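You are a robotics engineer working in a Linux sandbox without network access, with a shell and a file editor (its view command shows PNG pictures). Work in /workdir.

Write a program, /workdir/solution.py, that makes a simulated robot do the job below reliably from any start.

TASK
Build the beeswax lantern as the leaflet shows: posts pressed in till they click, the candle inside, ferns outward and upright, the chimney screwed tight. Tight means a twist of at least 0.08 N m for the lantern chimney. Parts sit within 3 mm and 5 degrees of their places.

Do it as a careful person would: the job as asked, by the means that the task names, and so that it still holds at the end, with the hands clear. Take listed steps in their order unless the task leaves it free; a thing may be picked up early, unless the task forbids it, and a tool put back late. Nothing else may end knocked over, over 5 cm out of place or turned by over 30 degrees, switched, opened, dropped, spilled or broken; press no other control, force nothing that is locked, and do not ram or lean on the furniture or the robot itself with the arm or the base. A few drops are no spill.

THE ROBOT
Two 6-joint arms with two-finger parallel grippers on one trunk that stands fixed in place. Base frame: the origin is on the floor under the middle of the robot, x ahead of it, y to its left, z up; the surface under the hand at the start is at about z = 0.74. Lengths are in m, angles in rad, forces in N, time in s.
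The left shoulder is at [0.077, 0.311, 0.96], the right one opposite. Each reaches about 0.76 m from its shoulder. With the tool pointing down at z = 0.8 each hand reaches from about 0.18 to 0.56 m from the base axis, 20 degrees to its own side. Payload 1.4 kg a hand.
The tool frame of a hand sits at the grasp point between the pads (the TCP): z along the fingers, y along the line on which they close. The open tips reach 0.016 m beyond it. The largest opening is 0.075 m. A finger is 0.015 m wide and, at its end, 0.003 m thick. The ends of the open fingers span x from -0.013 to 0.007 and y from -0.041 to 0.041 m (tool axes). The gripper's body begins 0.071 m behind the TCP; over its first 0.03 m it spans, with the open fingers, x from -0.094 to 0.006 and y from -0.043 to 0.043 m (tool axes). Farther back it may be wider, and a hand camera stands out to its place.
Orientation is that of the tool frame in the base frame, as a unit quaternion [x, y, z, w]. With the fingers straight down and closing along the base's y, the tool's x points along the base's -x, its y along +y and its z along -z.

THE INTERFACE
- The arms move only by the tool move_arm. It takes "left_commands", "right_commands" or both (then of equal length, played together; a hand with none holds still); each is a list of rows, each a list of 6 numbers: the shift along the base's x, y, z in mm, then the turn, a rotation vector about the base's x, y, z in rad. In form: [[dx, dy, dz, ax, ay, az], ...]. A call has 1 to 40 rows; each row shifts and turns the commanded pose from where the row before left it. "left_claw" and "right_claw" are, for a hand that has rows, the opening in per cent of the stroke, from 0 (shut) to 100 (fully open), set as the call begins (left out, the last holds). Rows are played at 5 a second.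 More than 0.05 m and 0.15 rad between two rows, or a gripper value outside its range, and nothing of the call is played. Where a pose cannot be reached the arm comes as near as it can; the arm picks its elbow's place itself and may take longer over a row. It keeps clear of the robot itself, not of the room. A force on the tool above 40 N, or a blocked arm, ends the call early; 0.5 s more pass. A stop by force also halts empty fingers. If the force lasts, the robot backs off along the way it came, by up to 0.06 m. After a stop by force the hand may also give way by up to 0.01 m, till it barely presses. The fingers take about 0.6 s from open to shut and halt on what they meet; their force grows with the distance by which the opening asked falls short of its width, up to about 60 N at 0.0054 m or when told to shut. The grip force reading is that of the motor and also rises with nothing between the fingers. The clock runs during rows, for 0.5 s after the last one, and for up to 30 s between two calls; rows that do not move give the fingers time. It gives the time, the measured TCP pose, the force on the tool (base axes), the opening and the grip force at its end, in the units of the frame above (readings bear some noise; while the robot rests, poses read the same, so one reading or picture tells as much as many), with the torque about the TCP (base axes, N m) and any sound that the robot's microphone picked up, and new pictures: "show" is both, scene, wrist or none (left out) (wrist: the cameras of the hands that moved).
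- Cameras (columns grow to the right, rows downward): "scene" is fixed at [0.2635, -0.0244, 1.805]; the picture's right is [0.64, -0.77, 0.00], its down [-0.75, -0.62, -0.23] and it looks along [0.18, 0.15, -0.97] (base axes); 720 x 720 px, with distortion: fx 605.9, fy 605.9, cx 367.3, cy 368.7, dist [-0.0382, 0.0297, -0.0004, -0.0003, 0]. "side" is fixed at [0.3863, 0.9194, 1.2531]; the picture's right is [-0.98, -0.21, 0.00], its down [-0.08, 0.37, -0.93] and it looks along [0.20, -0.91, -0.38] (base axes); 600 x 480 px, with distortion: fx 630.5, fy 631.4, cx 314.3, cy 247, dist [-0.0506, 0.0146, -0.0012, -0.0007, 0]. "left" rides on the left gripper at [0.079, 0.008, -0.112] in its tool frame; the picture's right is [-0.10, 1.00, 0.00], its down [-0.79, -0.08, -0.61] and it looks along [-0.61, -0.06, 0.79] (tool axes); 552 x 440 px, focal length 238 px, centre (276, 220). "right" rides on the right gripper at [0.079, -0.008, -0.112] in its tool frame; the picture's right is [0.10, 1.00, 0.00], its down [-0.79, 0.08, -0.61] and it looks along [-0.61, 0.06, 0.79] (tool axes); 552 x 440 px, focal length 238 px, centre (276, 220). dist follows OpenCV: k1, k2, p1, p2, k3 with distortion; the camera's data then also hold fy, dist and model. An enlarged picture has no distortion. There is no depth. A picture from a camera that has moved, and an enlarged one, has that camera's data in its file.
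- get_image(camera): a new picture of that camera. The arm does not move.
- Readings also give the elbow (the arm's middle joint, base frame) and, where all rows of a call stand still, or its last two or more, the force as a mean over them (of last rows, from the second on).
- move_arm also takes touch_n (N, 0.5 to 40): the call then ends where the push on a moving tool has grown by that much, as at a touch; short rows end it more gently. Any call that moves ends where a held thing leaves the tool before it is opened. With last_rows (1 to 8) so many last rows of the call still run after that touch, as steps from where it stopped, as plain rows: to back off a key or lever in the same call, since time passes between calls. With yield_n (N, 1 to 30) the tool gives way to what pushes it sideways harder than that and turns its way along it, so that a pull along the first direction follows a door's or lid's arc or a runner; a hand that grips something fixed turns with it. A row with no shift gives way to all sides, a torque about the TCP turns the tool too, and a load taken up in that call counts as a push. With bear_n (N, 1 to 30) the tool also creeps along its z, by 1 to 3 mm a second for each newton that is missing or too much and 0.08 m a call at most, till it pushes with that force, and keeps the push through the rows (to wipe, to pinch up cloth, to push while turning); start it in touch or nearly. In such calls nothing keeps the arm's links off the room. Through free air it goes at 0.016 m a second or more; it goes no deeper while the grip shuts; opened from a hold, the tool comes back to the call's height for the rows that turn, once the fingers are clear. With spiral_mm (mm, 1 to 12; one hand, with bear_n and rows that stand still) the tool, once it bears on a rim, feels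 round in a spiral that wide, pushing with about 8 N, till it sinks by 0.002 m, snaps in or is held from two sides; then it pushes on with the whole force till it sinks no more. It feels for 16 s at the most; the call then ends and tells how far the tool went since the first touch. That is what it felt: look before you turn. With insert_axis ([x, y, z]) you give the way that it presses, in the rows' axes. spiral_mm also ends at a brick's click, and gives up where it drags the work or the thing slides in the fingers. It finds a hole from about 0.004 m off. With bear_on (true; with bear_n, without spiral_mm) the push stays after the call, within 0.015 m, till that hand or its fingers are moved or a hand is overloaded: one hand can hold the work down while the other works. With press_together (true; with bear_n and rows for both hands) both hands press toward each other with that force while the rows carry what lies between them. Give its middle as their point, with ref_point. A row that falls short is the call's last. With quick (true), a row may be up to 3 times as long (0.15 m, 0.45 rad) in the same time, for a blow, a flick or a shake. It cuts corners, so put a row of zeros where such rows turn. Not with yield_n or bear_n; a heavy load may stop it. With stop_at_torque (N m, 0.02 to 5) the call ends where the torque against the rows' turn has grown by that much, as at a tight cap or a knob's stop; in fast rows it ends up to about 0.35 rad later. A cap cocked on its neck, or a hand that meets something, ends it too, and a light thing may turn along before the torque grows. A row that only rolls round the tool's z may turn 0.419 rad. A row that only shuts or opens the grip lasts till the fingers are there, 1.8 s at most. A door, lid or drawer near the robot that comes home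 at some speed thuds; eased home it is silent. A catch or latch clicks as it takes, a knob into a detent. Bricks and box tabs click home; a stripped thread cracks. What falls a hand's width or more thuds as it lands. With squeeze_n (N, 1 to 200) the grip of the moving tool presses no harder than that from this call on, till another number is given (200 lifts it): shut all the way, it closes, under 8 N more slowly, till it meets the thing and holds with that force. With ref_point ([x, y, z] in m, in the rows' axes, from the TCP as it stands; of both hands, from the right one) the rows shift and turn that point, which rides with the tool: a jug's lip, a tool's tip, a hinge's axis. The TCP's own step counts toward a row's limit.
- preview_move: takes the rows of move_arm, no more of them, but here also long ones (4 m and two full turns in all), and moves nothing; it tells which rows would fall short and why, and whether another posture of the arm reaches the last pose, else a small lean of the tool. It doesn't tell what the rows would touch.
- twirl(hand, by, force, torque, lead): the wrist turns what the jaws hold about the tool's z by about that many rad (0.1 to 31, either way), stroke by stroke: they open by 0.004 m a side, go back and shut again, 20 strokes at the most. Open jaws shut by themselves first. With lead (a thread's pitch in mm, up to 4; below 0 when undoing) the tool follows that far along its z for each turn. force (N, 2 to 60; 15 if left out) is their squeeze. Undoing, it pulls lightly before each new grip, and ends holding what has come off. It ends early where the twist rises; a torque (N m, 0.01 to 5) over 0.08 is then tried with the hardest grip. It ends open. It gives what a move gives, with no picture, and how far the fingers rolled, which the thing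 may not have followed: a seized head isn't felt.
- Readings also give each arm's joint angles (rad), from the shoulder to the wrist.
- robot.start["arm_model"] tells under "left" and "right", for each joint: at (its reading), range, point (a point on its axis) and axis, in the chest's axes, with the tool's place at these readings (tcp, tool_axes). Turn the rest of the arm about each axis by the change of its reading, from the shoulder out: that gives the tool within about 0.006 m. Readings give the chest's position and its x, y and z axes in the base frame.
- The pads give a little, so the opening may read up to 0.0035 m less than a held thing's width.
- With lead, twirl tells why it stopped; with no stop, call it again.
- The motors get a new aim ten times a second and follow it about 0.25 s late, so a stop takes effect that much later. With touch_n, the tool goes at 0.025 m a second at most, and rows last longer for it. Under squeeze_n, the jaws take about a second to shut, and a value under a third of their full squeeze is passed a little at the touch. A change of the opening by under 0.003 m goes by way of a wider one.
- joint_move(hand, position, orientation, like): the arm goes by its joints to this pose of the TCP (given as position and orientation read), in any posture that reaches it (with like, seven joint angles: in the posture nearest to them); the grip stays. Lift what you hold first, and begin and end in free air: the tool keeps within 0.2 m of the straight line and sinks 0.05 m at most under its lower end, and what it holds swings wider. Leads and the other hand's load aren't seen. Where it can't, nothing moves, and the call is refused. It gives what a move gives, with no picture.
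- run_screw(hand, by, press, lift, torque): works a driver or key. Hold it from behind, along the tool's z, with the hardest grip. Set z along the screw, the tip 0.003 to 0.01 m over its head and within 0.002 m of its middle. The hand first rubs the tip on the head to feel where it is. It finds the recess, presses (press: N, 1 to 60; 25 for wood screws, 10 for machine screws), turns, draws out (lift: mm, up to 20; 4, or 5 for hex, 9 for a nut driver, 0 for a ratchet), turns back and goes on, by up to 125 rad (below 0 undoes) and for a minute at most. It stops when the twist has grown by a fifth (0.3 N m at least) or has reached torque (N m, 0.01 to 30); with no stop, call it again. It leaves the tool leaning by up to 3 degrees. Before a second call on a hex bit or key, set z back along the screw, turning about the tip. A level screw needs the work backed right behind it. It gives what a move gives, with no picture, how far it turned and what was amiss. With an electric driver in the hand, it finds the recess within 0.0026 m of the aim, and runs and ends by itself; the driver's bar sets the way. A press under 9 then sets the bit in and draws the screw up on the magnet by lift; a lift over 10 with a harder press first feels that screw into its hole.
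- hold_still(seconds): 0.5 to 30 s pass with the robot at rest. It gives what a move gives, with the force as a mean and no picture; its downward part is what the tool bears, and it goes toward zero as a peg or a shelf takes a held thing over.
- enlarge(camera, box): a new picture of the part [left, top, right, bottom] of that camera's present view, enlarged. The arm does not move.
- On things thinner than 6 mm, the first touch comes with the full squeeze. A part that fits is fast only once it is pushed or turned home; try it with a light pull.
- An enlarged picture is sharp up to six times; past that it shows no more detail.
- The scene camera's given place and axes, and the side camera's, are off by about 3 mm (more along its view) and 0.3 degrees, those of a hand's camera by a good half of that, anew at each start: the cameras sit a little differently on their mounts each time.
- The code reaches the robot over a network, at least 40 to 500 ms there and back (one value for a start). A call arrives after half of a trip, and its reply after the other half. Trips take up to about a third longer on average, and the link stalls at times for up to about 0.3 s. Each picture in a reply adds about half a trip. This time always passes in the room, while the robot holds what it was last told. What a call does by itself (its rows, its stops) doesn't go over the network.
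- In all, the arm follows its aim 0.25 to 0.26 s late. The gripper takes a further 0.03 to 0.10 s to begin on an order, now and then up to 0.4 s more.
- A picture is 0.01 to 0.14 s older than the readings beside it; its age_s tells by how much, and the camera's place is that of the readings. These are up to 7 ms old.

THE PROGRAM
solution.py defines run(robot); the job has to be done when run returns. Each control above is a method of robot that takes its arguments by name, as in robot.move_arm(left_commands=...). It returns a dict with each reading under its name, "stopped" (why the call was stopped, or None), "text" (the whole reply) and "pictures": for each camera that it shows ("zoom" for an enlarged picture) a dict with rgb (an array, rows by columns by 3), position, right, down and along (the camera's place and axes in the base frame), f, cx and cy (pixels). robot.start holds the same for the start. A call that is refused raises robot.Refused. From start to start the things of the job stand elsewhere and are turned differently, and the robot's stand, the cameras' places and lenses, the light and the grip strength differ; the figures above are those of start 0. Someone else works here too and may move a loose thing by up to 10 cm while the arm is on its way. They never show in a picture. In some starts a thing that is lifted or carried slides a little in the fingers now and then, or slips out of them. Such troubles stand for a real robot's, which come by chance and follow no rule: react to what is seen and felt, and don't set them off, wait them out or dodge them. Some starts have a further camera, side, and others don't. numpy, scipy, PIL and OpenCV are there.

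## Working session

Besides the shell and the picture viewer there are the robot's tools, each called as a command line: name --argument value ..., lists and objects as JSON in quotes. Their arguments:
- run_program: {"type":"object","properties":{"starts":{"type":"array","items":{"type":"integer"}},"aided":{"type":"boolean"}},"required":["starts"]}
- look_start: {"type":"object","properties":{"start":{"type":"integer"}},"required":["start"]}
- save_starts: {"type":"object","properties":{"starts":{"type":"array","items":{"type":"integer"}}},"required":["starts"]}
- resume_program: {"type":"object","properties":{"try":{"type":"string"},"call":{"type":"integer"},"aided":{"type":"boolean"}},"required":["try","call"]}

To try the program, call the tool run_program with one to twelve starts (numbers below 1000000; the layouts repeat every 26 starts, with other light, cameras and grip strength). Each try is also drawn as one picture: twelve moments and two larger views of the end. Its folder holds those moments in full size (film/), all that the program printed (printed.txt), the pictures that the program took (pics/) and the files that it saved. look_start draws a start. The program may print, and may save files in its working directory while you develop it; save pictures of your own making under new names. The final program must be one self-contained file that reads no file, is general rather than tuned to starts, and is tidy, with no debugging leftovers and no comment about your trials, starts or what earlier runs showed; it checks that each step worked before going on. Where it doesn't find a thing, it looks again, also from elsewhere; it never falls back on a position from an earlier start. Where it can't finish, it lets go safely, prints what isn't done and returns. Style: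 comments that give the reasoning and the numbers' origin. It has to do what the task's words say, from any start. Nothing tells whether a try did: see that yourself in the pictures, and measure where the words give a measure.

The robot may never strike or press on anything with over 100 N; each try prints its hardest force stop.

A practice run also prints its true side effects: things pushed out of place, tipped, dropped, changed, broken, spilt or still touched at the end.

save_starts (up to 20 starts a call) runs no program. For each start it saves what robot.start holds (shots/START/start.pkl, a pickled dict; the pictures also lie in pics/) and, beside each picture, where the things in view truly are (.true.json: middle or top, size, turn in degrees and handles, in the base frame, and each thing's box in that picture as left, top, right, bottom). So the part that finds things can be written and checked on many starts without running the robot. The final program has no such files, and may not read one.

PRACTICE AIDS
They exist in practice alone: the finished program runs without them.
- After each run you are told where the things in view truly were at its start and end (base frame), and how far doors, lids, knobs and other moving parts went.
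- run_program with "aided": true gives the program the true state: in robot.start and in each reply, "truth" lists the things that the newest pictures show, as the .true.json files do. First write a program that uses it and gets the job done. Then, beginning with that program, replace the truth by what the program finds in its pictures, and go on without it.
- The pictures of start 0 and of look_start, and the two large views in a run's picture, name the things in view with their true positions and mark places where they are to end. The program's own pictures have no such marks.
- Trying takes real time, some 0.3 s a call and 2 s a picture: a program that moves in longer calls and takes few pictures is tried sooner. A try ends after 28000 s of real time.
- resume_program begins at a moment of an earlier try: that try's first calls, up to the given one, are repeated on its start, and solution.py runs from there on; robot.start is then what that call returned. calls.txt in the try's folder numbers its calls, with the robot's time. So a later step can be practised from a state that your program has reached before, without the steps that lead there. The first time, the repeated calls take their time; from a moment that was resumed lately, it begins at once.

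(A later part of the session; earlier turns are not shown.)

run_program --starts '[662,659,665,672,653,666]'

```text
start 662: the program ran to its end; ended at 1115 s after 753 calls; force stops 0; side effects: none; picture: runs/052_start662/film.png
truly, at the start (base frame, m): lantern base middle [0.408, -0.083, 0.753], turned -29.0 degrees; votive candle middle [0.58, -0.238, 0.765], turned 155.0 degrees; beeswax pane middle [0.444, -0.376, 0.8], turned -116.0 degrees; beeswax pane middle [0.48, -0.393, 0.8], turned -116.0 degrees; beeswax pane middle [0.516, -0.41, 0.8], turned -116.0 degrees; beeswax pane middle [0.552, -0.428, 0.8], turned -116.0 degrees; lantern roof middle [0.669, 0.356, 0.754], turned 74.0 degrees; lantern post middle [0.406, 0.253, 0.814], turned -96.0 degrees; lantern post middle [0.4, 0.205, 0.814], turned -96.0 degrees; lantern post middle [0.395, 0.157, 0.814], turned -96.0 degrees; lantern post middle [0.39, 0.11, 0.814], turned -96.0 degrees; lantern chimney middle [0.592, -0.123, 0.762], turned -157.0 degrees; pane holder middle [0.498, -0.402, 0.753], turned -116.0 degrees; post holder middle [0.398, 0.181, 0.75], turned -96.0 degrees; roof rest middle [0.612, 0.276, 0.746], turned -124.0 degrees
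truly, at the end (base frame, m): lantern base middle [0.31, -0.045, 0.753], turned 0.0 degrees; votive candle middle [0.31, -0.045, 0.785], turned -171.0 degrees; beeswax pane middle [0.309, -0.097, 0.82], turned 0.0 degrees; beeswax pane middle [0.362, -0.045, 0.82], turned 90.0 degrees; beeswax pane middle [0.257, -0.045, 0.82], turned -90.0 degrees; beeswax pane middle [0.309, 0.007, 0.82], turned -180.0 degrees; lantern roof middle [0.31, -0.045, 0.883], turned 0.0 degrees; lantern post middle [0.362, -0.097, 0.82], turned 179.0 degrees; lantern post middle [0.258, -0.097, 0.82], turned 179.0 degrees; lantern post middle [0.362, 0.007, 0.82], turned -90.0 degrees; lantern post middle [0.258, 0.007, 0.82], turned 180.0 degrees; lantern chimney middle [0.31, -0.045, 0.904], turned -118.0 degrees; pane holder middle [0.498, -0.401, 0.753], turned -116.0 degrees; post holder middle [0.395, 0.182, 0.75], turned -96.0 degrees
The lantern is built.

start 659: the program ran to its end; ended at 1177 s after 842 calls; force stops 0; side effects: none; picture: runs/052_start659/film.png
truly, at the start (base frame, m): lantern base middle [0.513, -0.006, 0.753], turned 5.0 degrees; votive candle middle [0.455, 0.125, 0.765], turned 105.0 degrees; beeswax pane middle [0.412, -0.292, 0.8], turned -110.0 degrees; beeswax pane middle [0.45, -0.305, 0.8], turned -110.0 degrees; beeswax pane middle [0.487, -0.319, 0.8], turned -110.0 degrees; beeswax pane middle [0.525, -0.333, 0.8], turned -110.0 degrees; lantern roof middle [0.529, 0.474, 0.753], turned 134.0 degrees; lantern post middle [0.364, 0.227, 0.814], turned -129.0 degrees; lantern post middle [0.334, 0.189, 0.814], turned -129.0 degrees; lantern post middle [0.304, 0.152, 0.814], turned -129.0 degrees; lantern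 post middle [0.274, 0.115, 0.814], turned -129.0 degrees; lantern chimney middle [0.226, 0.356, 0.762], turned -62.0 degrees; post holder middle [0.319, 0.171, 0.75], turned -129.0 degrees; pane holder middle [0.469, -0.312, 0.753], turned -110.0 degrees; roof rest middle [0.553, 0.355, 0.746], turned -90.0 degrees
truly, at the end (base frame, m): lantern base middle [0.317, -0.051, 0.753], turned -1.0 degrees; votive candle middle [0.317, -0.05, 0.785], turned 79.0 degrees; beeswax pane middle [0.318, 0.002, 0.82], turned 179.0 degrees; beeswax pane middle [0.316, -0.102, 0.82], turned -1.0 degrees; beeswax pane middle [0.369, -0.051, 0.82], turned 89.0 degrees; beeswax pane middle [0.265, -0.05, 0.82], turned -91.0 degrees; lantern roof middle [0.317, -0.051, 0.883], turned -2.0 degrees; lantern post middle [0.368, -0.104, 0.82], turned 178.0 degrees; lantern post middle [0.264, -0.102, 0.82], turned 179.0 degrees; lantern post middle [0.37, 0.0, 0.82], turned -91.0 degrees; lantern post middle [0.266, 0.002, 0.82], turned -90.0 degrees; lantern chimney middle [0.317, -0.051, 0.904], turned -64.0 degrees; pane holder middle [0.468, -0.312, 0.753], turned -110.0 degrees; post holder middle [0.317, 0.171, 0.75], turned -128.0 degrees; roof rest middle [0.553, 0.355, 0.746], turned -90.0 degrees
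The lantern is built.

start 665: the program ran to its end; ended at 1198 s after 750 calls; force stops 0; side effects: none; picture: runs/052_start665/film.png
truly, at the start (base frame, m): lantern base middle [0.475, 0.046, 0.753], turned -95.0 degrees; votive candle middle [0.635, -0.167, 0.765], turned 87.0 degrees; beeswax pane middle [0.385, -0.269, 0.8], turned -96.0 degrees; beeswax pane middle [0.425, -0.273, 0.8], turned -96.0 degrees; beeswax pane middle [0.465, -0.277, 0.8], turned -96.0 degrees; beeswax pane middle [0.505, -0.281, 0.8], turned -96.0 degrees; lantern roof middle [0.56, 0.427, 0.757], turned -48.0 degrees; lantern post middle [0.342, 0.398, 0.814], turned -68.0 degrees; lantern post middle [0.361, 0.353, 0.814], turned -68.0 degrees; lantern post middle [0.379, 0.309, 0.814], turned -68.0 degrees; lantern post middle [0.397, 0.264, 0.814], turned -68.0 degrees; lantern chimney middle [0.306, 0.102, 0.762], turned 15.0 degrees; pane holder middle [0.445, -0.275, 0.753], turned -96.0 degrees; post holder middle [0.37, 0.331, 0.75], turned -68.0 degrees; roof rest middle [0.562, 0.371, 0.746], turned -82.0 degrees
truly, at the end (base frame, m): lantern base middle [0.322, -0.04, 0.753], turned -90.0 degrees; votive candle middle [0.321, -0.04, 0.785], turned 123.0 degrees; beeswax pane middle [0.321, 0.011, 0.82], turned 180.0 degrees; beeswax pane middle [0.27, -0.04, 0.82], turned -90.0 degrees; beeswax pane middle [0.321, -0.093, 0.82], turned 0.0 degrees; beeswax pane middle [0.373, -0.041, 0.82], turned 90.0 degrees; lantern roof middle [0.322, -0.04, 0.883], turned 179.0 degrees; lantern post middle [0.374, -0.093, 0.82], turned 179.0 degrees; lantern post middle [0.27, -0.092, 0.82], turned 179.0 degrees; lantern post middle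 [0.374, 0.011, 0.82], turned -91.0 degrees; lantern post middle [0.27, 0.012, 0.82], turned 179.0 degrees; lantern chimney middle [0.322, -0.04, 0.904], turned 45.0 degrees; post holder middle [0.368, 0.331, 0.75], turned -68.0 degrees; pane holder middle [0.445, -0.275, 0.753], turned -96.0 degrees; roof rest middle [0.562, 0.371, 0.746], turned -82.0 degrees
The lantern is built.

start 672: the program ran to its end; ended at 1508 s after 899 calls; force stops 0; side effects: none; picture: runs/052_start672/film.png
truly, at the start (base frame, m): lantern base middle [0.446, -0.015, 0.753], turned 170.0 degrees; votive candle middle [0.488, -0.176, 0.765], turned 2.0 degrees; beeswax pane middle [0.448, -0.375, 0.8], turned -58.0 degrees; beeswax pane middle [0.482, -0.354, 0.8], turned -58.0 degrees; beeswax pane middle [0.516, -0.333, 0.8], turned -58.0 degrees; beeswax pane middle [0.55, -0.311, 0.8], turned -58.0 degrees; lantern roof middle [0.651, 0.351, 0.754], turned 104.0 degrees; lantern post middle [0.435, 0.263, 0.814], turned -71.0 degrees; lantern post middle [0.451, 0.218, 0.814], turned -71.0 degrees; lantern post middle [0.466, 0.172, 0.814], turned -71.0 degrees; lantern post middle [0.482, 0.127, 0.814], turned -71.0 degrees; lantern chimney middle [0.643, 0.088, 0.762], turned -6.0 degrees; pane holder middle [0.499, -0.343, 0.753], turned -58.0 degrees; post holder middle [0.458, 0.195, 0.75], turned -71.0 degrees
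truly, at the end (base frame, m): lantern base middle [0.327, -0.057, 0.753], turned 176.0 degrees; votive candle middle [0.327, -0.058, 0.785], turned 23.0 degrees; beeswax pane middle [0.379, -0.061, 0.82], turned 86.0 degrees; beeswax pane middle [0.324, -0.109, 0.82], turned -4.0 degrees; beeswax pane middle [0.33, -0.005, 0.82], turned 176.0 degrees; beeswax pane middle [0.275, -0.054, 0.82], turned -94.0 degrees; lantern roof middle [0.327, -0.057, 0.883], turned -4.0 degrees; lantern post middle [0.376, -0.113, 0.82], turned 176.0 degrees; lantern post middle [0.272, -0.106, 0.82], turned 176.0 degrees; lantern post middle [0.383, -0.009, 0.82], turned -94.0 degrees; lantern post middle [0.279, -0.002, 0.82], turned 176.0 degrees; lantern chimney middle [0.327, -0.057, 0.904], turned -51.0 degrees; pane holder middle [0.501, -0.343, 0.753], turned -59.0 degrees; post holder middle [0.455, 0.195, 0.75], turned -71.0 degrees
The lantern is built.

start 653: the program ran to its end; ended at 1374 s after 744 calls; force stops 0; side effects: none; picture: runs/052_start653/film.png
truly, at the start (base frame, m): lantern base middle [0.477, 0.062, 0.753], turned -127.0 degrees; votive candle middle [0.671, -0.282, 0.765], turned 153.0 degrees; beeswax pane middle [0.376, -0.24, 0.8], turned -103.0 degrees; beeswax pane middle [0.415, -0.249, 0.8], turned -103.0 degrees; beeswax pane middle [0.454, -0.258, 0.8], turned -103.0 degrees; beeswax pane middle [0.494, -0.267, 0.8], turned -103.0 degrees; lantern roof middle [0.544, 0.489, 0.746], turned -166.0 degrees; lantern post middle [0.364, 0.371, 0.814], turned -89.0 degrees; lantern post middle [0.365, 0.323, 0.814], turned -89.0 degrees; lantern post middle [0.365, 0.275, 0.814], turned -89.0 degrees;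 lantern post middle [0.366, 0.227, 0.814], turned -89.0 degrees; lantern chimney middle [0.57, 0.248, 0.762], turned -116.0 degrees; post holder middle [0.365, 0.299, 0.75], turned -89.0 degrees; pane holder middle [0.435, -0.253, 0.753], turned -103.0 degrees; roof rest middle [0.603, 0.355, 0.746], turned -90.0 degrees
truly, at the end (base frame, m): lantern base middle [0.318, -0.043, 0.753], turned -91.0 degrees; votive candle middle [0.317, -0.044, 0.785], turned -165.0 degrees; beeswax pane middle [0.319, 0.008, 0.82], turned 179.0 degrees; beeswax pane middle [0.266, -0.043, 0.82], turned -91.0 degrees; beeswax pane middle [0.318, -0.095, 0.82], turned -1.0 degrees; beeswax pane middle [0.37, -0.044, 0.82], turned 89.0 degrees; lantern roof middle [0.318, -0.043, 0.883], turned 89.0 degrees; lantern post middle [0.369, -0.096, 0.82], turned 179.0 degrees; lantern post middle [0.265, -0.095, 0.82], turned 179.0 degrees; lantern post middle [0.371, 0.008, 0.82], turned -91.0 degrees; lantern post middle [0.267, 0.009, 0.82], turned 179.0 degrees; lantern chimney middle [0.318, -0.043, 0.904], turned -167.0 degrees; post holder middle [0.364, 0.299, 0.75], turned -89.0 degrees; pane holder middle [0.435, -0.253, 0.753], turned -103.0 degrees
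The lantern is built.

start 666: the program ran to its end; ended at 1324 s after 752 calls; force stops 0; side effects: none; picture: runs/052_start666/film.png
truly, at the start (base frame, m): lantern base middle [0.489, -0.068, 0.753], turned 147.0 degrees; votive candle middle [0.337, -0.199, 0.765], turned -50.0 degrees; beeswax pane middle [0.465, -0.384, 0.8], turned -101.0 degrees; beeswax pane middle [0.505, -0.392, 0.8], turned -101.0 degrees; beeswax pane middle [0.544, -0.4, 0.8], turned -101.0 degrees; beeswax pane middle [0.583, -0.408, 0.8], turned -101.0 degrees; lantern roof middle [0.683, 0.213, 0.755], turned -94.0 degrees; lantern post middle [0.492, 0.247, 0.814], turned -88.0 degrees; lantern post middle [0.493, 0.199, 0.814], turned -88.0 degrees; lantern post middle [0.495, 0.151, 0.814], turned -88.0 degrees; lantern post middle [0.497, 0.103, 0.814], turned -88.0 degrees; lantern chimney middle [0.652, 0.085, 0.762], turned 23.0 degrees; post holder middle [0.494, 0.175, 0.75], turned -88.0 degrees; pane holder middle [0.524, -0.396, 0.753], turned -101.0 degrees
truly, at the end (base frame, m): lantern base middle [0.323, -0.04, 0.753], turned 175.0 degrees; votive candle middle [0.322, -0.039, 0.785], turned -30.0 degrees; beeswax pane middle [0.374, -0.044, 0.82], turned 85.0 degrees; beeswax pane middle [0.318, -0.092, 0.82], turned -5.0 degrees; beeswax pane middle [0.271, -0.036, 0.82], turned -95.0 degrees; beeswax pane middle [0.327, 0.012, 0.82], turned 175.0 degrees; lantern roof middle [0.323, -0.04, 0.883], turned -95.0 degrees; lantern post middle [0.371, -0.096, 0.82], turned 175.0 degrees; lantern post middle [0.267, -0.087, 0.82], turned 175.0 degrees; lantern post middle [0.379, 0.008, 0.82], turned -95.0 degrees; lantern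 post middle [0.275, 0.016, 0.82], turned 175.0 degrees; lantern chimney middle [0.323, -0.04, 0.904], turned -22.0 degrees; pane holder middle [0.523, -0.396, 0.753], turned -102.0 degrees
The lantern is built.
```

```bash
cd /workdir && ls -la solution.py && cmp solution.py old/solution_052.py && echo same_as_052; python3 -m py_compile solution.py && echo compiles; wc -l solution.py; grep -nE "open\(|np\.load|pickle|imread|imwrite|truth" solution.py | head
```

```text
-rw-r--r-- 1 agent agent 126494 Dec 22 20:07 solution.py
same_as_052
compiles
2516 solution.py
```

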